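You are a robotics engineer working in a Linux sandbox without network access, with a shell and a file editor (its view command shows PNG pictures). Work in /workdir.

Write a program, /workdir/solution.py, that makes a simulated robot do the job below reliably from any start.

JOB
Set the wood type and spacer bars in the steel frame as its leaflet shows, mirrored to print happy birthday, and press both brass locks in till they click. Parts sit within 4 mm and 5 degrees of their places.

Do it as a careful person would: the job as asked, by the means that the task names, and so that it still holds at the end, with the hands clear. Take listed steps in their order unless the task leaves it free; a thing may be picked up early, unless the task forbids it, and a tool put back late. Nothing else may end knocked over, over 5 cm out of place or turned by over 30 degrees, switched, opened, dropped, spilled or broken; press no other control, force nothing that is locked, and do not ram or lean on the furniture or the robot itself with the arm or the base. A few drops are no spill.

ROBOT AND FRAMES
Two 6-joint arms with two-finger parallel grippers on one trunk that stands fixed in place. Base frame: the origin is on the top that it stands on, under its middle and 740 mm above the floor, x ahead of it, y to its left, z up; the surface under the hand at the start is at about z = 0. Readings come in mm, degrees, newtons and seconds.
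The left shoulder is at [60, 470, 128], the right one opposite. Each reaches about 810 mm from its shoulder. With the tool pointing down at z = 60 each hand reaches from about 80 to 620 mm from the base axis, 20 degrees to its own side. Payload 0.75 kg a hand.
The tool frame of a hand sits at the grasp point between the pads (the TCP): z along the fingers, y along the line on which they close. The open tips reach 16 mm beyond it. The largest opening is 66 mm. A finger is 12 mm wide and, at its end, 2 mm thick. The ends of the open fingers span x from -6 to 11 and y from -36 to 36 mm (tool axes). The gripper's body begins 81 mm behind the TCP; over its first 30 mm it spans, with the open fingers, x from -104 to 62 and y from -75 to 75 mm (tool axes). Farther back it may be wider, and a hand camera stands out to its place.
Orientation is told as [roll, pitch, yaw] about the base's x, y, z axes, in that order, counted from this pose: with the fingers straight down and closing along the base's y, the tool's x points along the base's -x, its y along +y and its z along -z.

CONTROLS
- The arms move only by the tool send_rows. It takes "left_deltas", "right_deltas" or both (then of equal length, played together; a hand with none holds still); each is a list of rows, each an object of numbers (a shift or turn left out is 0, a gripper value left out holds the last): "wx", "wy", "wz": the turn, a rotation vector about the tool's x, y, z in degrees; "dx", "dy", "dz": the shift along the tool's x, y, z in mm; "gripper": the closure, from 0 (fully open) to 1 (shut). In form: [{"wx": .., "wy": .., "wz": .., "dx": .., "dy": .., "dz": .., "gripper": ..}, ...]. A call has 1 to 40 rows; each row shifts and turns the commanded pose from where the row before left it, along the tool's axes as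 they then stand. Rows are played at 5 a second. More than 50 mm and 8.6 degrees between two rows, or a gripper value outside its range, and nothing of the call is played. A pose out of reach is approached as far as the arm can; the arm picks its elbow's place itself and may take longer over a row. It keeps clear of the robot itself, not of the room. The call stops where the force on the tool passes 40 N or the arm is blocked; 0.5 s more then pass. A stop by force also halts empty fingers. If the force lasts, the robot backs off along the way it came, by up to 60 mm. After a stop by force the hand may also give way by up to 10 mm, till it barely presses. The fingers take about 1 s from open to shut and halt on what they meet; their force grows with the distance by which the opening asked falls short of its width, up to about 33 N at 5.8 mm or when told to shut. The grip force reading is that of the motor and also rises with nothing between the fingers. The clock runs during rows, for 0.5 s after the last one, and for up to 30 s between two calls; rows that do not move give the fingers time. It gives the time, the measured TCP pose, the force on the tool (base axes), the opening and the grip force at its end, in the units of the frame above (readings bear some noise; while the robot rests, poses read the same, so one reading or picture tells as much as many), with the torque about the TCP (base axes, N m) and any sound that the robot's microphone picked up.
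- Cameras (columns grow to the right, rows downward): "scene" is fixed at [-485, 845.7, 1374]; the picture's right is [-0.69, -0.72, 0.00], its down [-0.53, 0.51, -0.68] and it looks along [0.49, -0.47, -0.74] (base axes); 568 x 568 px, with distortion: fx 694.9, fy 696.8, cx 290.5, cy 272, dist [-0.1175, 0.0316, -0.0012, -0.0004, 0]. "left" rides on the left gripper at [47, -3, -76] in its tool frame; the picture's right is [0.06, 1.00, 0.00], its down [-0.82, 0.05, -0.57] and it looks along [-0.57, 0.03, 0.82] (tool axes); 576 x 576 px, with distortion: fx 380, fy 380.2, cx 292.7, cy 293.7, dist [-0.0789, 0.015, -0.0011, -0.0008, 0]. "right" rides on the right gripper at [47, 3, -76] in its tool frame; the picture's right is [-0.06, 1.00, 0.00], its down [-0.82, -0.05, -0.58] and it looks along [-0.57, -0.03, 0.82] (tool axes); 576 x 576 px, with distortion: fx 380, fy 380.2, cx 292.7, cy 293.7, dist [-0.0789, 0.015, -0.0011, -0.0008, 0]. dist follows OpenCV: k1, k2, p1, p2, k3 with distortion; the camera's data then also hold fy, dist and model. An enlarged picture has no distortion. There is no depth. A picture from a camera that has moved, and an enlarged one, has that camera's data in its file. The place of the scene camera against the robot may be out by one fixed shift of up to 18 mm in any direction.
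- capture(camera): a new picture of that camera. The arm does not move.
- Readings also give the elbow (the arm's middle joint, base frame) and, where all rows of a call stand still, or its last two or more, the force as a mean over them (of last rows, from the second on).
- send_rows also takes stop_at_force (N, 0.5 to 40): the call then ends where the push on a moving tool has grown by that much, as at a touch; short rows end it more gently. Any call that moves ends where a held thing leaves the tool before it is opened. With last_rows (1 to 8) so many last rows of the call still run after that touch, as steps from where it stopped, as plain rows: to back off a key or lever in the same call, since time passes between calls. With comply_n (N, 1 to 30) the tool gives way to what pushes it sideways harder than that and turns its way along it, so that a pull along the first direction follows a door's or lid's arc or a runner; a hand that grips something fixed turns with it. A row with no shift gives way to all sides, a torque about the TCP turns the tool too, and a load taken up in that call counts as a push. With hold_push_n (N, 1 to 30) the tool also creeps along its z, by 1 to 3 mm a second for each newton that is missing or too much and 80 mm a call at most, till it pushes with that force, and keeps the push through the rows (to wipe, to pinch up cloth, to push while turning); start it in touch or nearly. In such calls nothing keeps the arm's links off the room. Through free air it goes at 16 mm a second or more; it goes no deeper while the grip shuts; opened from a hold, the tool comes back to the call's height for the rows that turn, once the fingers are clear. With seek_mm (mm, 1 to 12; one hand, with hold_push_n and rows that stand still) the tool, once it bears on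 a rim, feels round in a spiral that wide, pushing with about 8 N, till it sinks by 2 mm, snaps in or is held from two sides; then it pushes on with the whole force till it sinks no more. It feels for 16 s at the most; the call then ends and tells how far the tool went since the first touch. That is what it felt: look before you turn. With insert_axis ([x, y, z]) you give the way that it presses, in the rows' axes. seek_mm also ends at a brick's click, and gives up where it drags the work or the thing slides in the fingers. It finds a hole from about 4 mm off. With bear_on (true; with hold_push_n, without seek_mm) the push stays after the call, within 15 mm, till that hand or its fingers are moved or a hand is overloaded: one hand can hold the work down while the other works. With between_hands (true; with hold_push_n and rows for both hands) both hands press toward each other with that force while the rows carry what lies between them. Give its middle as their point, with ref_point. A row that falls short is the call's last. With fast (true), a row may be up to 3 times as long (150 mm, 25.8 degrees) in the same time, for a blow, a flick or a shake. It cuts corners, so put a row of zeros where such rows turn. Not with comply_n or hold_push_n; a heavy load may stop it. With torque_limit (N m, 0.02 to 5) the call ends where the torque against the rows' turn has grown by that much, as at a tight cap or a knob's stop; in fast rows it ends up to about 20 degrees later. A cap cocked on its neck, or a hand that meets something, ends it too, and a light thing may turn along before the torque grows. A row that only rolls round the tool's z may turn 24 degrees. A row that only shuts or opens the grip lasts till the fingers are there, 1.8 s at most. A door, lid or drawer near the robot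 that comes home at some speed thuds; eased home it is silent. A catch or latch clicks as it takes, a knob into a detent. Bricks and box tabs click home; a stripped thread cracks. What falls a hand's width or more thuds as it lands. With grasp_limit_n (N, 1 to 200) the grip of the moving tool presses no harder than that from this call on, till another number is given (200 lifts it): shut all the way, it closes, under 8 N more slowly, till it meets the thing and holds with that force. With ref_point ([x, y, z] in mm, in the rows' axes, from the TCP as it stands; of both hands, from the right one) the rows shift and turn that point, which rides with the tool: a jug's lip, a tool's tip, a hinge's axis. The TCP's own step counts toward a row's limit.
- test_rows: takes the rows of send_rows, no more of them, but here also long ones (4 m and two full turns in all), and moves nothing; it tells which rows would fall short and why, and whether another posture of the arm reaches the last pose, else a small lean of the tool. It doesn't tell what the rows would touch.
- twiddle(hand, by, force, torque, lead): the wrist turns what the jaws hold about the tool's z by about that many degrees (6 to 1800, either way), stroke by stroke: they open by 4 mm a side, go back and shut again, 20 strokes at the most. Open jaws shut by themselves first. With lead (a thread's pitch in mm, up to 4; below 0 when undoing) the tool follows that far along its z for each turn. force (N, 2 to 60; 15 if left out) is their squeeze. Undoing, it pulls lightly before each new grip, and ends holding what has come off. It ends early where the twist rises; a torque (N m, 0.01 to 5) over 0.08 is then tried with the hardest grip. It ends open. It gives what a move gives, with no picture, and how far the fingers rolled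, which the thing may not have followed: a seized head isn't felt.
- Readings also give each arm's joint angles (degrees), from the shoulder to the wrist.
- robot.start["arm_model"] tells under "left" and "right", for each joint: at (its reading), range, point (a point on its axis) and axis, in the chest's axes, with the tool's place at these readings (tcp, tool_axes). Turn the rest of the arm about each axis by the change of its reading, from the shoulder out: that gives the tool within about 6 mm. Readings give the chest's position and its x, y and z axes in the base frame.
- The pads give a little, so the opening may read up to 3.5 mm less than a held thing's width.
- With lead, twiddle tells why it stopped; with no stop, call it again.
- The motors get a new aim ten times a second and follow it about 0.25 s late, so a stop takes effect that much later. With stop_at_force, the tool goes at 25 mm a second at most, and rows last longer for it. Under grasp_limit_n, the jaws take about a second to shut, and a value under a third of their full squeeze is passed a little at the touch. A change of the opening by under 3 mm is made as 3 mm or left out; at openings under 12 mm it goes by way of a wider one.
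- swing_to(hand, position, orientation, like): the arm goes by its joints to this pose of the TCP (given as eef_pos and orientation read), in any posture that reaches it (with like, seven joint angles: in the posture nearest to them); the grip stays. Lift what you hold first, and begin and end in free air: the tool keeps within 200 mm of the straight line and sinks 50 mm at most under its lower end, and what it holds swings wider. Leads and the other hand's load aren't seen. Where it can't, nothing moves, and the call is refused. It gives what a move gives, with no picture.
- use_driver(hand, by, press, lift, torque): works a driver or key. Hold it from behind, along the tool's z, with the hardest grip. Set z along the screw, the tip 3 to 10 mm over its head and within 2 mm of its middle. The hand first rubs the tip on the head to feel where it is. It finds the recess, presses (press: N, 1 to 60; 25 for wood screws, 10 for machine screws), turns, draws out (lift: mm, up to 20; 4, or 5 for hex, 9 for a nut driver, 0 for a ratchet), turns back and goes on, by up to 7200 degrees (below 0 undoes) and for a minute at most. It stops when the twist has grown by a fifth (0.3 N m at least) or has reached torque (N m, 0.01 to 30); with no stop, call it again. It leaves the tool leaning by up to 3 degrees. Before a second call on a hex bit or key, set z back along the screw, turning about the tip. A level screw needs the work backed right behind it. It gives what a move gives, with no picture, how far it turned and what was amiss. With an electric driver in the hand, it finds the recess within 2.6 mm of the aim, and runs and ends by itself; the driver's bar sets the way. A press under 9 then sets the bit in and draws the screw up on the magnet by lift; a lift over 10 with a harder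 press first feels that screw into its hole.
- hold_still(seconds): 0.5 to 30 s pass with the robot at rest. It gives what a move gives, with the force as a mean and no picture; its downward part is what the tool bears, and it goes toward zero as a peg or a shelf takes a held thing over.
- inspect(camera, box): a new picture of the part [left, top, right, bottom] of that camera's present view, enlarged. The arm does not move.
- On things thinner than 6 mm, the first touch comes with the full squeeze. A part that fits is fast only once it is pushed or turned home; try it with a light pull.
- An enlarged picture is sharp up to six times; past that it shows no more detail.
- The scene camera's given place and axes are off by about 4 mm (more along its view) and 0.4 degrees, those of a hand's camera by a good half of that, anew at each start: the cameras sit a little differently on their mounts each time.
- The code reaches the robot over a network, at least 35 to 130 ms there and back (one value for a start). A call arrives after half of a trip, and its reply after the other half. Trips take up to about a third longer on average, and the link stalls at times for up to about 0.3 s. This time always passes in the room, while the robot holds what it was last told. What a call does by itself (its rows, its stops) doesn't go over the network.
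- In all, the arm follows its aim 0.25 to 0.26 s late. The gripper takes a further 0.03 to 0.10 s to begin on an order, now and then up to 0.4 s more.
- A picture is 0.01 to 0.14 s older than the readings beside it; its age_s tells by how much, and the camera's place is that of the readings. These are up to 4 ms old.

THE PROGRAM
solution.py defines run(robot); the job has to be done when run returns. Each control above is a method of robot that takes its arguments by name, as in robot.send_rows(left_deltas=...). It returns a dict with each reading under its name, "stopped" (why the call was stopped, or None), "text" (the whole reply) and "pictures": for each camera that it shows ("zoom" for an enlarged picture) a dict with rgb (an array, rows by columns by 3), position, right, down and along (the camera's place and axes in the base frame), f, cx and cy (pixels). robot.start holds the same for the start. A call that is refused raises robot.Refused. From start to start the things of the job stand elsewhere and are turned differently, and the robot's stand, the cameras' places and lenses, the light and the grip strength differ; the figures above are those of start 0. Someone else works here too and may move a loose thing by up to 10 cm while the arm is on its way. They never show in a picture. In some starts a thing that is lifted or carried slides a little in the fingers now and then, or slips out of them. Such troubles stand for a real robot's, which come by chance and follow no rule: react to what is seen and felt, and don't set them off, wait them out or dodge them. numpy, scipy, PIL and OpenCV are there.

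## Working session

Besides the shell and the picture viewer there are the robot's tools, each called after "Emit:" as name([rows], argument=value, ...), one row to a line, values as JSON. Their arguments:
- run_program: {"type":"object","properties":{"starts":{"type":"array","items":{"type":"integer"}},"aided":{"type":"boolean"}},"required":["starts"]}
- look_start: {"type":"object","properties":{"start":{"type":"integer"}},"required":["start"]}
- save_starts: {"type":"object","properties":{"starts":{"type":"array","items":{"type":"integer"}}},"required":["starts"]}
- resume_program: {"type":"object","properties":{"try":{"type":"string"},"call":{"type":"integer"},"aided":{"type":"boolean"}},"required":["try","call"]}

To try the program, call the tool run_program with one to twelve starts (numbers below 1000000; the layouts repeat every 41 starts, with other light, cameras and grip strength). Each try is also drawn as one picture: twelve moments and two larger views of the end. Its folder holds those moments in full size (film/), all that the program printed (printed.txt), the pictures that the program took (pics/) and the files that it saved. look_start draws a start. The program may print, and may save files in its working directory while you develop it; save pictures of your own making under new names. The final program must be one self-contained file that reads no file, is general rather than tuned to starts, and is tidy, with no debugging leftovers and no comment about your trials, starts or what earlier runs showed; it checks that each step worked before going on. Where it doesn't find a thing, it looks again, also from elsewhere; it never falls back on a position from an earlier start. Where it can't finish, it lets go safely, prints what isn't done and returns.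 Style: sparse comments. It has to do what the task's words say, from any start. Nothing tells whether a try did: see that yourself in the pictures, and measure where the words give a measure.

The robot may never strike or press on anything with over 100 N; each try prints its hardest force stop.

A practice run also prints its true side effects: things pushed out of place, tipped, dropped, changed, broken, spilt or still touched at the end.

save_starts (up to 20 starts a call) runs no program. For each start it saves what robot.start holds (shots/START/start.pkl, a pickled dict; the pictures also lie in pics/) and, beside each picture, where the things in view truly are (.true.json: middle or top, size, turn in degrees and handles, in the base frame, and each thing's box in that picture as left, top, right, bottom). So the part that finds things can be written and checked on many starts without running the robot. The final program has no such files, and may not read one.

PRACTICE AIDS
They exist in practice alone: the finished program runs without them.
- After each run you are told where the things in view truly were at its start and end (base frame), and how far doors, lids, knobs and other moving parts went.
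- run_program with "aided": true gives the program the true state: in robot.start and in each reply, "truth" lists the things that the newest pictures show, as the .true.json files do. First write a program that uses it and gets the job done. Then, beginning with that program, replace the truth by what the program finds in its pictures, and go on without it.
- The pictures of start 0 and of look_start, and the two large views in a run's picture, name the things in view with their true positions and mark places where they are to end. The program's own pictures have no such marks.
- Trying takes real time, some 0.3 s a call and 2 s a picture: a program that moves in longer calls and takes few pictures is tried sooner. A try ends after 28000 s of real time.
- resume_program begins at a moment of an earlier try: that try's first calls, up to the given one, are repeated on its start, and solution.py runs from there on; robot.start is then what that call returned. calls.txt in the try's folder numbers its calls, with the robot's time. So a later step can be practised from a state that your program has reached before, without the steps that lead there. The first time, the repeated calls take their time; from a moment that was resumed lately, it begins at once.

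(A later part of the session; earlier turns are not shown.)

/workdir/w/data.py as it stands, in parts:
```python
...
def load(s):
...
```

```bash
cat /tmp/insp.out | tail -20; cd /workdir/w; cat t_insp.py; ls -la insp_*.pkl; wc -l src/*.py
```

```text
433

real	10m43.460s
user	19m40.009s
sys	0m8.486s
exec(open('runlib.py').read())
import re
from multiprocessing import Pool
def events(d):
    for l in open(d+'/log.txt'):
        m=re.search(r'\[(\d+)\] inspect (\w+)@(\[.*?\]) (-?\d+)/(-?\d+) -> (.*)',l)
        if m: yield int(m[1]),m[2],np.array(eval(m[3]),float),m[6].split(' whole')[0].strip()
def one(d):
    V,_=load_run(d);out=[];last=0;k=0
    for n,name,p,res in events(d):
        ns=[i for i in V if last<i<=n];last=n;k+=1
        ns=ns[-2:] if res=='None' else ns[-1:]
        ns=[i for i in ns if norm(V[i].eye-p)<250][-1:]
        plain=not name.endswith('_') and name!='bar' and res.startswith(name+'@')
        if not ns or k>60 or (plain or name=='lock_' and res.startswith('lock_')) and k%5: continue
        v=copy.copy(V[ns[0]]);v.free=v.free.copy();job=offline(v.state)
        t=min(job.things,key=lambda t:norm(t.p-p),default=None)
        if t is None or norm(t.p-p)>3: continue
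        before=list(job.things)
        found=job.notice(v,t.p,150 if t.part.kind=='bar' else 100,t)
        s=next((f for f in found if f.overlaps(t)),None)
        out.append(dict(d=d[8:],n=ns[0],target=desc(t),logged=res,seen=s and desc(s),T=s and s.T,score=s and s.score,name=s and s.part.name,
            extra=[desc(f) for f in found if not any(f.overlaps(b) for b in before)]))
    return out
if __name__=='__main__':
    R=sum(Pool(2).map(one,sorted(glob.glob('../runs/028_*')+glob.glob('../runs/03[25]_*')),1),[])
    pickle.dump(R,open(sys.argv[1],'wb'));print(len(R))
-rw-r--r-- 1 agent agent 127613 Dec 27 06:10 insp_new.pkl
-rw-r--r-- 1 agent agent 127453 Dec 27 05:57 insp_old.pkl
  129 src/a_geom.py
  132 src/b_shapes.py
  191 src/c_view.py
  251 src/c_wfind.py
  264 src/d_arm.py
  269 src/e_bench.py
  324 src/f_fetch.py
  462 src/g_job.py
 2022 total
```

```bash
cd /workdir/w; cat > t_cmp.py <<'E'
import pickle,numpy as np
O=pickle.load(open('insp_old.pkl','rb'));N=pickle.load(open('insp_new.pkl','rb'))
k=lambda r:(r['d'],r['n'])
O={k(r):r for r in O};N={k(r):r for r in N}
print(len(O),len(N))
ex0=ex1=0
for key in N:
    if key not in O: continue
    o,n=O[key],N[key]
    ex0+=len(o['extra']);ex1+=len(n['extra'])
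    ch=False
    if (o['T'] is None)!=(n['T'] is None): ch=True
    elif o['T'] is not None:
        if o['name']!=n['name'] or np.linalg.norm(o['T'][:3,3]-n['T'][:3,3])>1.5 or np.abs(o['T'][:3,:3]-n['T'][:3,:3]).max()>0.1: ch=True
    if ch or len(n['extra'])!=len(o['extra']): print(key,'| tgt',n['target'],'\n    old',o['seen'],o['extra'],'\n    new',n['seen'],n['extra'])
print(ex0,ex1)
E
python3 t_cmp.py
```

```text
433 433
('028_start15', 56) | tgt bar@[362, -359, 17] 603/241 
    old None ['P_@[385, -379, 19] 51/20'] 
    new bar@[363, -359, 18] 325/91 ['P_@[385, -379, 19] 61/25']
('028_start17', 55) | tgt bar@[351, 376, 17] 634/254 
    old bar@[352, 379, 16] 384/136 [] 
    new bar@[353, 379, 18] 458/118 ['I_@[339, 399, 26] 47/1']
('028_start19', 193) | tgt bar@[523, -382, 18] 542/217 
    old bar@[525, -382, 16] 352/95 ['flower_@[520, -420, 23] 60/24'] 
    new bar@[526, -382, 18] 356/142 ['flower_@[520, -420, 23] 60/24']
('028_start19', 217) | tgt H_@[159, -195, 12] 169/34 
    old P_@[162, -193, 11] 94/19 [] 
    new D_@[163, -193, 11] 79/32 []
('028_start19', 357) | tgt H_@[159, 307, 13] 148/33 
    old P_@[161, 308, 11] 77/31 [] 
    new T_@[161, 308, 12] 75/26 []
('028_start20', 224) | tgt bar@[361, 455, 17] 529/211 
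    old bar@[366, 456, 14] 498/100 [] 
    new bar@[363, 456, 15] 513/80 []
('028_start24', 55) | tgt bar@[538, 285, 16] 627/251 
    old bar@[544, 291, 20] 336/86 [] 
    new bar@[539, 286, 14] 387/107 []
('028_start28', 350) | tgt I_@[222, -434, 6] 48/19 
    old Y_@[223, -428, 11] 85/34 [] 
    new B_@[223, -428, 11] 62/25 []
('028_start29', 55) | tgt bar@[510, 302, 18] 588/235 
    old bar@[511, 302, 16] 359/119 ['flower_@[522, 259, 22] 67/25', 'R_@[523, 371, 20] 76/30'] 
    new bar@[518, 310, 16] 394/157 ['flower_@[522, 259, 22] 67/25', 'R_@[523, 371, 20] 76/30']
('028_start29', 215) | tgt H_@[173, -211, 11] 98/16 
    old D_@[174, -210, 11] 83/33 [] 
    new R_@[174, -210, 11] 86/34 []
('032_start61', 215) | tgt bar_@[363, 455, 17] 666/10 
    old bar@[362, 455, 16] 548/106 ['I_@[273, 446, 26] 43/2'] 
    new bar@[362, 455, 16] 549/178 ['I_@[270, 446, 22] 42/9', 'flower_@[459, 443, 26] 41/4']
('032_start64', 175) | tgt Y_@[172, 255, 11] 97/18 
    old B_@[172, 255, 10] 115/17 [] 
    new P_@[172, 255, 11] 100/40 []
('032_start67', 217) | tgt bar@[493, 316, 16] 547/144 
    old bar@[492, 316, 16] 457/151 [] 
    new bar@[492, 316, 16] 457/151 ['H@[543, 400, 16] 41/14']
('032_start74', 361) | tgt H_@[183, 421, 11] 129/40 
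    old P_@[184, 422, 10] 116/46 [] 
    new B_@[183, 422, 10] 111/39 []
('032_start74', 495) | tgt B_@[184, 422, 11] 131/52 
    old P_@[184, 421, 11] 119/48 [] 
    new Y_@[184, 421, 10] 113/45 []
('032_start74', 978) | tgt H_@[180, 421, 11] 124/31 
    old P_@[182, 420, 10] 111/42 [] 
    new T_@[183, 419, 11] 96/23 []
('032_start74', 1599) | tgt H_@[181, 419, 11] 136/39 
    old Y_@[182, 420, 10] 116/44 [] 
    new B_@[182, 420, 10] 104/28 []
('032_start74', 1822) | tgt Y_@[182, 420, 10] 116/44 
    old B_@[182, 420, 11] 118/47 ['lock_@[199, 371, 30] 51/0'] 
    new Y_@[183, 420, 11] 116/46 []
('032_start79', 324) | tgt H_@[274, 375, 11] 150/28 
    old D_@[270, 374, 10] 142/57 [] 
    new D_@[270, 374, 10] 163/65 ['I_@[211, 356, 15] 43/17']
('032_start93', 210) | tgt bar@[493, 288, 16] 543/87 
    old bar@[494, 287, 13] 500/38 ['I_@[489, 323, 16] 47/0', 'flower_@[486, 370, 26] 43/1'] 
    new bar@[496, 287, 16] 501/39 ['I_@[489, 323, 16] 47/0', 'flower_@[486, 370, 23] 43/15']
('035_start107', 426) | tgt bar@[539, 246, 16] 460/101 
    old bar@[550, 245, 14] 481/75 ['lock_@[532, 357, 32] 45/2'] 
    new bar@[539, 244, 15] 471/169 ['I_@[532, 275, 22] 42/17', 'lock_@[532, 357, 32] 45/2']
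('035_start107', 467) | tgt bar@[327, 407, 12] 258/24 
    old None [] 
    new A_@[241, 391, 21] 49/20 []
('035_start115', 604) | tgt P_@[182, 423, 10] 52/21 
    old Y_@[183, 421, 11] 74/29 ['lock_@[197, 351, 31] 42/17'] 
    new B_@[182, 421, 11] 82/32 []
('035_start73', 377) | tgt H_@[212, -428, 11] 112/12 
    old P_@[212, -428, 9] 44/18 [] 
    new None []
('035_start73', 546) | tgt lock_@[413, -336, 15] 179/0 
    old lock_@[413, -338, 15] 78/31 [] 
    new None []
('035_start76', 55) | tgt bar@[378, 395, 16] 605/120 
    old bar@[378, 395, 18] 439/113 ['A_@[352, 387, 21] 66/26', 'flower_@[403, 380, 22] 42/11'] 
    new bar@[378, 395, 18] 439/162 ['flower_@[327, 387, 27] 41/4', 'flower_@[355, 387, 26] 86/34', 'flower_@[403, 380, 22] 42/11']
('035_start76', 245) | tgt bar@[423, -397, 17] 457/51 
    old bar@[423, -397, 16] 462/77 ['I_@[505, -397, 22] 42/1'] 
    new bar@[422, -398, 16] 524/138 ['I_@[505, -397, 22] 42/1']
('035_start84', 298) | tgt bar@[402, 287, 16] 241/96 
    old None ['T_@[395, 137, 19] 45/18'] 
    new bar@[400, 292, 17] 228/51 ['T_@[395, 137, 19] 45/18']
('035_start84', 414) | tgt I_@[395, -128, 15] 47/19 
    old None [] 
    new T_@[401, -130, 20] 55/22 []
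('035_start84', 483) | tgt bar@[397, -192, 16] 452/149 
    old T_@[395, -130, 19] 44/18 [] 
    new None []
('035_start84', 493) | tgt I_@[396, -145, 15] 59/24 
    old None [] 
    new T_@[401, -146, 20] 56/22 []
('035_start84', 557) | tgt bar@[398, -208, 17] 324/41 
    old P_@[396, -147, 19] 80/32 [] 
    new None []
('035_start84', 563) | tgt P_@[396, -147, 19] 80/32 
    old None [] 
    new bar_@[399, -221, 17] 217/55 []
('035_start84', 567) | tgt bar_@[400, -221, 18] 224/40 
    old I_@[400, -162, 22] 69/4 [] 
    new B_@[396, -161, 20] 68/27 []
('035_start84', 573) | tgt bar@[398, -224, 17] 446/133 
    old bar@[402, -224, 17] 234/79 [] 
    new None []
('035_start84', 683) | tgt bar@[396, -223, 16] 377/89 
    old B_@[396, -162, 20] 52/21 [] 
    new None []
('035_start84', 692) | tgt B_@[396, -162, 20] 52/21 
    old None [] 
    new bar_@[398, -220, 17] 273/8 []
('035_start84', 807) | tgt bar@[395, -223, 17] 261/86 
    old I_@[396, -166, 15] 40/16 [] 
    new None []
('035_start84', 872) | tgt bar@[400, -221, 16] 315/15 
    old I_@[396, -157, 15] 61/24 [] 
    new bar@[400, -222, 17] 207/83 []
35 39
```

```bash
cd /workdir/w; cat src/a_geom.py src/b_shapes.py src/c_view.py
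```

```text
import contextlib
import copy
import itertools

import cv2
import numpy as np
from numpy.lib.stride_tricks import sliding_window_view
from numpy.linalg import inv, norm
from scipy.spatial.transform import Rotation

cv2.setNumThreads(1)


class Failure(Exception):
    """The job cannot be finished."""


class Mishap(Exception):
    """A step went wrong and is to be tried again."""


def Rx(deg):
    c, s = np.cos(np.radians(deg)), np.sin(np.radians(deg))
    return np.array([[1, 0, 0], [0, c, -s], [0, s, c]])


def Ry(deg):
    c, s = np.cos(np.radians(deg)), np.sin(np.radians(deg))
    return np.array([[c, 0, s], [0, 1, 0], [-s, 0, c]])


def Rz(deg):
    c, s = np.cos(np.radians(deg)), np.sin(np.radians(deg))
    return np.array([[c, -s, 0], [s, c, 0], [0, 0, 1]])


EYE = np.eye(3)
DOWN = np.diag([-1.0, 1.0, -1.0])


def pose(R=EYE, p=(0, 0, 0)):
    T = np.eye(4)
    T[:3, :3], T[:3, 3] = R, p
    return T


def shift(x=0, y=0, z=0):
    return pose(EYE, (x, y, z))


def apply(T, P):
    return np.asarray(P, float) @ T[:3, :3].T + T[:3, 3]


def turn(deg):
    return cv2.Rodrigues(np.radians(np.asarray(deg, float)))[0]


def twist(v):
    return pose(turn(v[3:]), v[:3])


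def untwist(T):
    return np.r_[T[:3, 3], Rotation.from_matrix(T[:3, :3]).as_rotvec(degrees=True)]


def heading(T):
    return np.degrees(np.arctan2(T[1, 0] - T[0, 1], T[0, 0] + T[1, 1]))


def level(T, z):
    return pose(Rz(heading(T)), (*T[:2, 3], z))


def unit(v):
    return v / (norm(v, axis=-1, keepdims=True) + 1e-12)


def angle(a, b):
    return np.degrees(np.arccos(np.clip(unit(a) @ unit(b), -1, 1)))


def span(x0, x1, y0, y1, z0, z1):
    """A box as (pose, half sizes)."""
    return shift((x0 + x1) / 2, (y0 + y1) / 2, (z0 + z1) / 2), np.abs([x1 - x0, y1 - y0, z1 - z0]) / 2


def moved(T, boxes):
    return [(T @ B, half) for B, half in boxes]


def grid(*axes):
    return np.array(list(itertools.product(*axes)), float)


CORNERS = grid(*[(-1, 1)] * 3)


def corners(box):
    return apply(box[0], CORNERS * box[1])


def distance(P, box):
    """Signed distance of points from a box."""
    d = np.abs((P - box[0][:3, 3]) @ box[0][:3, :3]) - box[1]
    return norm(np.maximum(d, 0), axis=-1) + np.minimum(d.max(-1), 0)


def hidden(P, eye, boxes):
    out = np.zeros(len(P), bool)
    for T, half in boxes:
        a = (P - T[:3, 3]) @ T[:3, :3]
        d = (eye - P) @ T[:3, :3] + 1e-9
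        t1, t2 = (0.15 - half - a) / d, (half - 0.15 - a) / d
        near, far = np.minimum(t1, t2).max(1), np.maximum(t1, t2).min(1)
        out |= (near < far) & (far > 0) & (near < 1)
    return out


def along(segments, step):
    """Points and directions sampled along line segments."""
    P, D = [], []
    for a, b in np.asarray(segments, float):
        n = max(1, round(norm(b - a) / step))
        P.append(a + np.outer((np.arange(n) + 0.5) / n, b - a))
        D.append(np.tile(unit(b - a), (n, 1)))
    return np.vstack(P), np.vstack(D)




# Measures in mm. A part's x runs up its letter, its z out of its face; its origin is the body's middle.
ROWS = (("flower", "Y", "P", "P", "A", "H", "flower"), ("Y", "A", "D", "H", "T", "R", "I", "B"))
WIDTHS = dict(flower=28, H=22, A=24, P=20, Y=20, B=21, I=12, R=22, T=19, D=22)
SLAB = 9.0
FLOOR, RIM = 5.0, 15.0
FAR, SIDE, TEETH, NEAR, NOTCH = 66.7, 82.0, -54.7, -68.8, (17.0, 63.0)
OUTER = (80.6, 96.0)
WOOD, INK, BRASS, ORANGE, SHADED_WOOD = range(8, 13)


def bowl(stem, tip, top, bottom):
    r = min((top - bottom) / 2, 8.5)
    a = np.radians(np.arange(0, 181, 12))
    arc = np.column_stack([tip + r * (1 - np.sin(a)), np.where(a < np.pi / 2, top - r, bottom + r) + r * np.cos(a)])
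    return [(stem, top), *arc, (stem, bottom)]


def stem(u):
    return [(u, -18), (u, 18)]


GLYPHS = dict(
    H=[stem(-7.1), stem(7.1), [(-7, 0), (7, 0)]],
    I=[stem(0)],
    T=[stem(0), [(-9, 12.6), (9, 12.6)]],
    Y=[[(-7, 18), (0, -2), (7, 18)], [(0, -2), (0, -18)]],
    A=[[(-8.5, -18), (0, 16), (8.5, -18)], [(-5, -6.2), (5, -6.2)]],
    P=[stem(6), bowl(6, -5.7, 12.6, -1.6)],
    R=[stem(7), bowl(7, -6.7, 12.6, -0.5), [(-0.3, -0.5), (-7.7, -18)]],
    B=[stem(6.5), bowl(6.5, -5.5, 12.6, 0.6), bowl(6.5, -6.5, 0.6, -12.6)],
    D=[stem(7), bowl(7, -7, 12.6, -12.6)],
)


def ink_of(name, half, k=8):
    """The dark marks on a part's face, drawn at k pixels per mm as seen from above."""
    mid = np.array([half[1], half[0]]) * k
    im = np.zeros((2 * mid[::-1]).astype(int) + 1, np.uint8)

    def px(uv):
        return np.round(mid + np.multiply(uv, (k, -k))).astype(np.int32)

    if name == "flower":
        for r, size, a in [(0, 2.7, 0)] + [(7.1, 3.15, np.radians(30 + 60 * i)) for i in range(6)]:
            cv2.circle(im, px((r * np.cos(a), r * np.sin(a))).tolist(), round(size * k), 1, -1)
    elif name in GLYPHS:
        cv2.polylines(im, [px(line) for line in GLYPHS[name]], False, 1, round(3.7 * k))
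        im[:5 * k // 2] = im[-5 * k // 2:] = im[:, :2 * k] = im[:, -2 * k:] = 0
    return im, lambda p: ((mid - p) / k)[..., ::-1]


class Shape:
    """A thing's edges (points P, directions D) and its solid boxes."""

    def __init__(self, segments, solids, step):
        self.P, self.D = along(segments, step)
        self.solids = solids


class Part(Shape):
    def __init__(self, name, size, relief, colour):
        self.name, self.half, self.colour = name, np.array(size) / 2, colour
        self.kind = name if name in ("bar", "lock") else "block"
        self.twofold = name in ("flower", "H", "I", "bar", "lock")
        self.bulk = shift(z=relief / 2), self.half + (0, 0, relief / 2)
        ends = CORNERS * self.half
        segments = [(a, b) for a, b in itertools.combinations(ends, 2) if (a != b).sum() == 1]
        super().__init__(segments, [(shift(), self.half)], 4 if name == "bar" else 2)
        self.rim = along(segments, 8 if name == "bar" else 4)
        self.body = len(self.P)
        ink, to_mm = ink_of(name, self.half)
        top = self.half[2] + relief
        for c in cv2.findContours(ink, cv2.RETR_LIST, cv2.CHAIN_APPROX_NONE)[0]:
            xy = to_mm(c[:, 0])
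            d = np.roll(xy, -5, 0) - np.roll(xy, 5, 0)
            keep = [i for i in range(8, len(xy), 20) if norm(d[i]) > 1.1]
            self.P = np.vstack([self.P, np.column_stack([xy[keep], np.full(len(keep), top)])])
            self.D = np.vstack([self.D, np.column_stack([unit(d[keep]), np.zeros(len(keep))])])
        spots = []
        for axis, s in itertools.product(range(3), (-1, 1)):
            if (axis, s) == (2, 1) and ink.any():
                continue
            grids = [np.linspace(-h + 2.5, h - 2.5, max(2, round(h / 4))) for h in self.half]
            grids[axis] = [s * self.half[axis]]
            face = list(itertools.product(*grids))
            spots += [(*p, *(s * EYE[axis]), 4 * self.half.prod() / self.half[axis] / len(face), colour) for p in face]
        for area, z, kind, least in ((ink, top, INK, 9), (1 - ink, top - relief / 3, colour, 11)) if ink.any() else ():
            depth = cv2.distanceTransform(np.pad(area, 1), cv2.DIST_L2, 3)[1:-1, 1:-1]
            found = []
            while depth.max() >= min(least, 1.2 * 8 * relief + 1):
                v, u = np.unravel_index(depth.argmax(), depth.shape)
                found.append(to_mm(np.array([u, v])))
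                cv2.circle(depth, (int(u), int(v)), 30, 0, -1)
            spots += [(*p, z, 0, 0, 1, area.sum() / 64 / len(found), kind) for p in found]
        self.spots = np.array(spots)
        uv = grid(*(np.arange(12, n - 8, 10) for n in ink.shape[::-1])).astype(int)
        self.pattern = cv2.blur(ink.astype(np.float32), (7, 7))[uv[:, 1], uv[:, 0]]
        self.face = np.column_stack([to_mm(uv), np.full(len(uv), top)])

    def drop(self, R):
        """How far the part reaches below its origin when turned by R."""
        return -corners((pose(R) @ self.bulk[0], self.bulk[1]))[:, 2].min()


def frame_shape():
    (X, Y), (n0, n1) = OUTER, NOTCH
    half = [(FAR, SIDE), (TEETH, SIDE), (TEETH, n1), (NEAR, n1), (NEAR, n0), (TEETH, n0)]
    inner = half + [(x, -y) for x, y in half[::-1]]
    segments = []
    for ring, low in (([(X, Y), (X, -Y), (-X, -Y), (-X, Y)], 0), (inner, FLOOR)):
        segments += [((*a, z), (*b, z)) for a, b in zip(ring, ring[1:] + ring[:1]) for z in (low, RIM)]
    walls = [(FAR, X, -Y, Y), (-X, NEAR, -Y, Y), (-X, X, SIDE, Y), (-X, X, -Y, -SIDE),
             (-X, TEETH, -n0, n0), (-X, TEETH, n1, Y), (-X, TEETH, -Y, -n1)]
    return Shape(segments, [span(*w, 0, RIM) for w in walls] + [span(-X, X, -Y, Y, 0, FLOOR)], 4)


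def finger_shape(opening, length=45):
    segments = []
    for s in (-1, 1):
        y, z = s * opening / 2, 16 - length
        back = y + s * 0.04 * length
        segments += [((-1.5, y, 16), (8.6, y, 16)), ((-1.5, y, 16), (-1.5 - 0.17 * length, back, z)),
                     ((8.6, y + s * 1.5, 16), (8.6 + 0.24 * length, y + s * (1.5 + 0.32 * length), z))]
    return Shape(segments, [], 1.5)


FRAME = frame_shape()
PARTS = {name: Part(name, (34, w, 20), 3, WOOD) for name, w in WIDTHS.items()}
PARTS["bar"] = Part("bar", (17, 162, 15), 0, ORANGE)
PARTS["lock"] = Part("lock", (13, 45, 22), 0, BRASS)


def finger_points(opening, grow=0.0):
    """The corners of the two fingers in the tool frame."""
    out = []
    for s in (-1, 1):
        out.append(np.array([(x, s * (opening / 2 + y), 16 - d)
                             for d in (-grow, 85) for x in (-1.5 - grow - 0.17 * d, 8.6 + grow + 0.24 * d)
                             for y in (0.04 * d - grow, 1.5 + grow + 0.32 * d)]))
    return out


def sample(im, uv, mode=cv2.INTER_LINEAR):
    flat = uv.reshape(-1, uv.shape[-2], 2).astype(np.float32)
    return cv2.remap(im, flat, None, mode).reshape(uv.shape[:-1] + im.shape[2:])


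class View:
    """An undistorted picture and the pose T of its camera."""

    def __init__(self, pic, T):
        self.T, self.f, self.c = T, pic["f"], np.array([pic["cx"], pic["cy"]])
        self.K = np.array([[self.f, 0, self.c[0]], [0, self.f, self.c[1]], [0, 0, 1]])
        lens = self.K.copy()
        lens[1, 1] = pic.get("fy", self.f)
        self.rgb = cv2.undistort(np.ascontiguousarray(pic["rgb"]), lens, np.array(pic.get("dist", [0.0] * 5)), None, self.K)
        self.log = cv2.GaussianBlur(np.log(self.rgb.astype(np.float32) + 25), (0, 0), 0.7)
        self.free = self.all()

    def all(self):
        return np.pad(np.ones(np.subtract(self.rgb.shape[:2], 6), np.uint8), 3)

    def unmasked(self):
        view = copy.copy(self)
        view.free = self.all()
        return view

    @property
    def eye(self):
        return self.T[:3, 3]

    def pixels(self, Pc):
        return Pc[..., :2] / np.maximum(Pc[..., 2:], 5) * self.f + self.c

    def project(self, P):
        return self.pixels(apply(inv(self.T), P))

    def cover(self, mask, P, value=0):
        """Paints over the hull of some points."""
        Pc = apply(inv(self.T), P)
        front, back = Pc[Pc[:, 2] >= 6], Pc[Pc[:, 2] < 6]
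        cuts = [a + (b - a) * (a[2] - 6) / (a[2] - b[2]) for a in front for b in back]
        if len(front):
            cv2.fillConvexPoly(mask, cv2.convexHull(np.round(self.pixels(np.array([*front, *cuts]))).astype(np.int32)), value)

    def sees(self, P):
        return sample(self.free, self.project(P)[None], cv2.INTER_NEAREST)[0] > 0

    def letter_match(self, part, T):
        """How well a block's face shows its letter at each of the poses T, and how much of it shows."""
        uv = self.project(part.face @ T[:, :3, :3].transpose(0, 2, 1) + T[:, None, :3, 3])
        seen = sample(self.free, uv, cv2.INTER_NEAREST)
        a, b = (unit(seen * (m - ((m * seen).sum(1) / (seen.sum(1) + 1e-6))[:, None]))
                for m in (sample(self.log, uv) @ (-2, 0, 1), part.pattern))
        return (a * b).sum(1), seen.mean(1)

    def bar_slide(self, T, others=()):
        """How far along its length a bar lies from T, judged by where its colour ends."""
        half, u, slides = PARTS["bar"].half, np.arange(20, 130, 0.5), [0]
        for s in (-1, 1):
            P = apply(T, grid((-3, 0, 3), s * u, half[2:] + 0.5))
            red = sample(self.log, self.project(P)[None])[0] @ (2, -2.8, 0.8)
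            red[~self.sees(P) | hidden(P, self.eye, others)] = np.nan
            line = np.convolve(red.reshape(3, -1).mean(0), np.ones(4) / 4, "valid")
            inner, outer = line[:-5], line[5:]
            fall = np.nan_to_num(inner - outer)
            ends = (fall > 0.12) & (outer < 0.6 * np.fmin.accumulate(inner)) & (np.cumsum(inner > 0) > 36)
            slides += [s * (u[4 + k + fall[k:k + 8].argmax()] - half[1]) for k in np.flatnonzero(ends)[:1]]
        return max(slides, key=abs)

    def edge_offsets(self, uv, t, sigma):
        """How far from each point, across its edge, the picture has an edge, and how clear that is."""
        n = t[:, ::-1] * (1, -1)
        s = np.arange(-int(2 * sigma) - 2, int(2 * sigma) + 2.1, 0.5)
        Q = uv[:, None] + n[:, None] * s[:, None]
        line = sum(sample(self.log, Q + t[:, None] * k) for k in (-1.5, 0, 1.5)) / 3
        free = sample(self.free, Q, cv2.INTER_NEAREST)
        G = norm(line[:, 4:] - line[:, :-4], axis=2)
        a, b, c = G[:, :-2], G[:, 1:-1], G[:, 2:]
        peak = np.tanh(b / 0.25) * (b >= a) * (b > c) * free[:, 5:-1] * free[:, 1:-5]
        k = (peak * np.exp(-0.5 * (s[3:-3] / sigma) ** 2)).argmax(1)
        a, b, c, peak = (m[np.arange(len(k)), k] for m in (a, b, c, peak))
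        return n, s[3:-3][k] + 0.25 * (a - c) / np.minimum(a - 2 * b + c, -1e-6) * (peak > 0), peak

    def fit(self, shape, T, cov, sigmas=(4, 2.5, 1.5, 1), others=(), mean=None):
        """Moves a shape from T onto the picture's edges; cov is the doubt of mean, in the shape's axes."""
        mean, prior = T if mean is None else mean, inv(cov)
        seen = ~hidden(shape.P, apply(inv(T), self.eye), shape.solids) & ~hidden(apply(T, shape.P), self.eye, others)
        seen &= self.sees(apply(T, shape.P))
        P, D = shape.P[seen], shape.D[seen]
        if len(P) < 8:
            return Fit(T, np.zeros((6, 6)), seen, np.zeros(len(P)))
        for sigma in sigmas:
            M = inv(self.T) @ T
            Pc = apply(M, P)
            uv = self.pixels(Pc)
            n, r, clear = self.edge_offsets(uv, unit(self.pixels(Pc + 0.5 * D @ M[:3, :3].T) - uv), sigma)
            g = (np.column_stack([n, -(n * Pc[:, :2]).sum(1) / Pc[:, 2]]) * self.f / Pc[:, 2:]) @ M[:3, :3]
            J = np.hstack([g, np.radians(np.cross(P, g))])
            pull, x = prior @ untwist(inv(mean) @ T), np.zeros(6)
            for _ in range(4):
                w = clear * np.exp(-0.5 * (r / sigma) ** 2) / (1 + (2 * (r - J @ x) / sigma) ** 2) / sigma ** 2
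                info = J.T @ (J * w[:, None])
                x = np.linalg.solve(info + prior, J.T @ (w * r) - pull)
            T = T @ twist(x)
        return Fit(T, info, seen, clear * np.exp(-0.5 * ((r - J @ x) / sigma) ** 2))


class Fit:
    def __init__(self, T, info, seen, match):
        self.T, self.info, self.seen, self.match = T, info, seen, match
        self.quality, self.score = match.sum() / (len(match) + 5), (match - 0.35).sum()


def doubt(*sigmas):
    return np.diag(np.square(np.array(sigmas, float)))


class Plan:
    """A view laid out flat on the level z around a centre, with maps of its edges by direction."""

    def __init__(self, view, centre, z, reach, mm):
        self.view, self.z, self.mm = view, z, mm
        self.size = 2 * int(reach / mm) + 1
        self.origin = np.asarray(centre[:2], float) - mm * (self.size // 2)
        W = inv(view.T)
        self.H = view.K @ np.column_stack([W[:3, 0] * mm, W[:3, 1] * mm, apply(W, (*self.origin, z))])
        blur = 0.4 * mm * view.f / norm(view.eye - (*centre[:2], z))
        self.free = self.warp(view.free, cv2.INTER_NEAREST)
        soft = cv2.GaussianBlur(self.warp(cv2.GaussianBlur(view.log, (0, 0), blur)), (0, 0), 0.7)
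        gx, gy = cv2.Sobel(soft, -1, 1, 0) / 8, cv2.Sobel(soft, -1, 0, 1) / 8
        xx, xy, yy = ((a * b).sum(2) for a, b in ((gx, gx), (gx, gy), (gy, gy)))
        clear = np.tanh(np.sqrt(xx + yy) / 0.07) * cv2.erode(self.free, np.ones((3, 3))) / (xx + yy + 1e-9)
        self.maps = []
        for a in np.arange(8) * np.pi / 4:
            agree = np.maximum((xx - yy) * np.cos(a) + 2 * xy * np.sin(a), 0) * clear
            self.maps.append(agree.astype(np.float32))

    def warp(self, im, mode=cv2.INTER_LINEAR):
        return cv2.warpPerspective(im, self.H, (self.size,) * 2, flags=mode | cv2.WARP_INVERSE_MAP)

    def flat(self, P):
        eye = self.view.eye
        xy = eye[:2] + (P[..., :2] - eye[:2]) * (self.z - eye[2]) / (P[..., 2:] - eye[2])
        return (xy - self.origin) / self.mm

    def edges(self, P, D):
        """Places and map numbers of edge points."""
        uv = self.flat(P)
        t = self.flat(P + D) - uv
        return uv, np.round(np.arctan2(t[..., 0], -t[..., 1]) / (np.pi / 8)).astype(int) % 8


def search_frame(view, guess, reach=130):
    """The frame's pose in a view whose camera pose is still rough."""
    plan = Plan(view, guess, SLAB + RIM, reach + 150, 2.0)
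    maps = [cv2.GaussianBlur(m, (0, 0), 0.8) for m in plan.maps]
    n, found = int(reach / 2), []
    for yaw, z in itertools.product(range(-20, 21, 4), (-15, 0, 15)):
        T = pose(Rz(yaw), (*guess[:2], SLAB + z))
        keep = ~hidden(FRAME.P, apply(inv(T), view.eye), FRAME.solids)
        uv, k = plan.edges(apply(T, FRAME.P[keep][::2]), FRAME.D[keep][::2] @ T[:3, :3].T)
        uv = np.clip(np.round(uv).astype(int), n, plan.size - n - 1)
        score = sum(maps[c][v - n:v + n + 1, u - n:u + n + 1] for (u, v), c in zip(uv, k)) / len(k)
        i, j = np.unravel_index(score.argmax(), score.shape)
        found.append((score.max(), shift(2 * (j - n), 2 * (i - n)) @ T))
    fits = []
    for _, T in sorted(found, key=lambda f: -f[0])[:6]:
        for sigmas in ((6, 5, 4, 3), (3, 2, 1.5, 1, 1)):
            fit = view.fit(FRAME, T, doubt(20, 20, 20, 5, 5, 5), sigmas)
            T = fit.T
        fits.append(fit)
    return max(fits, key=lambda f: f.score)


def track(view, shape, T, cov, others=(), spread=2.0):
    """A shape's pose in a view, near T."""
    starts = spread * np.array([(0, 0, 0), (1, 1, 0), (1, -1, 0), (-1, 1, 0), (-1, -1, 0), (0, 0, 1), (0, 0, -1)])
    sigmas = max(3, spread * view.f / norm(view.eye - T[:3, 3])), 3, 2, 1.5, 1
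    fits = [view.fit(shape, T @ shift(*d), cov, sigmas, others, T) for d in starts]
    return max(fits, key=lambda f: f.score)
```

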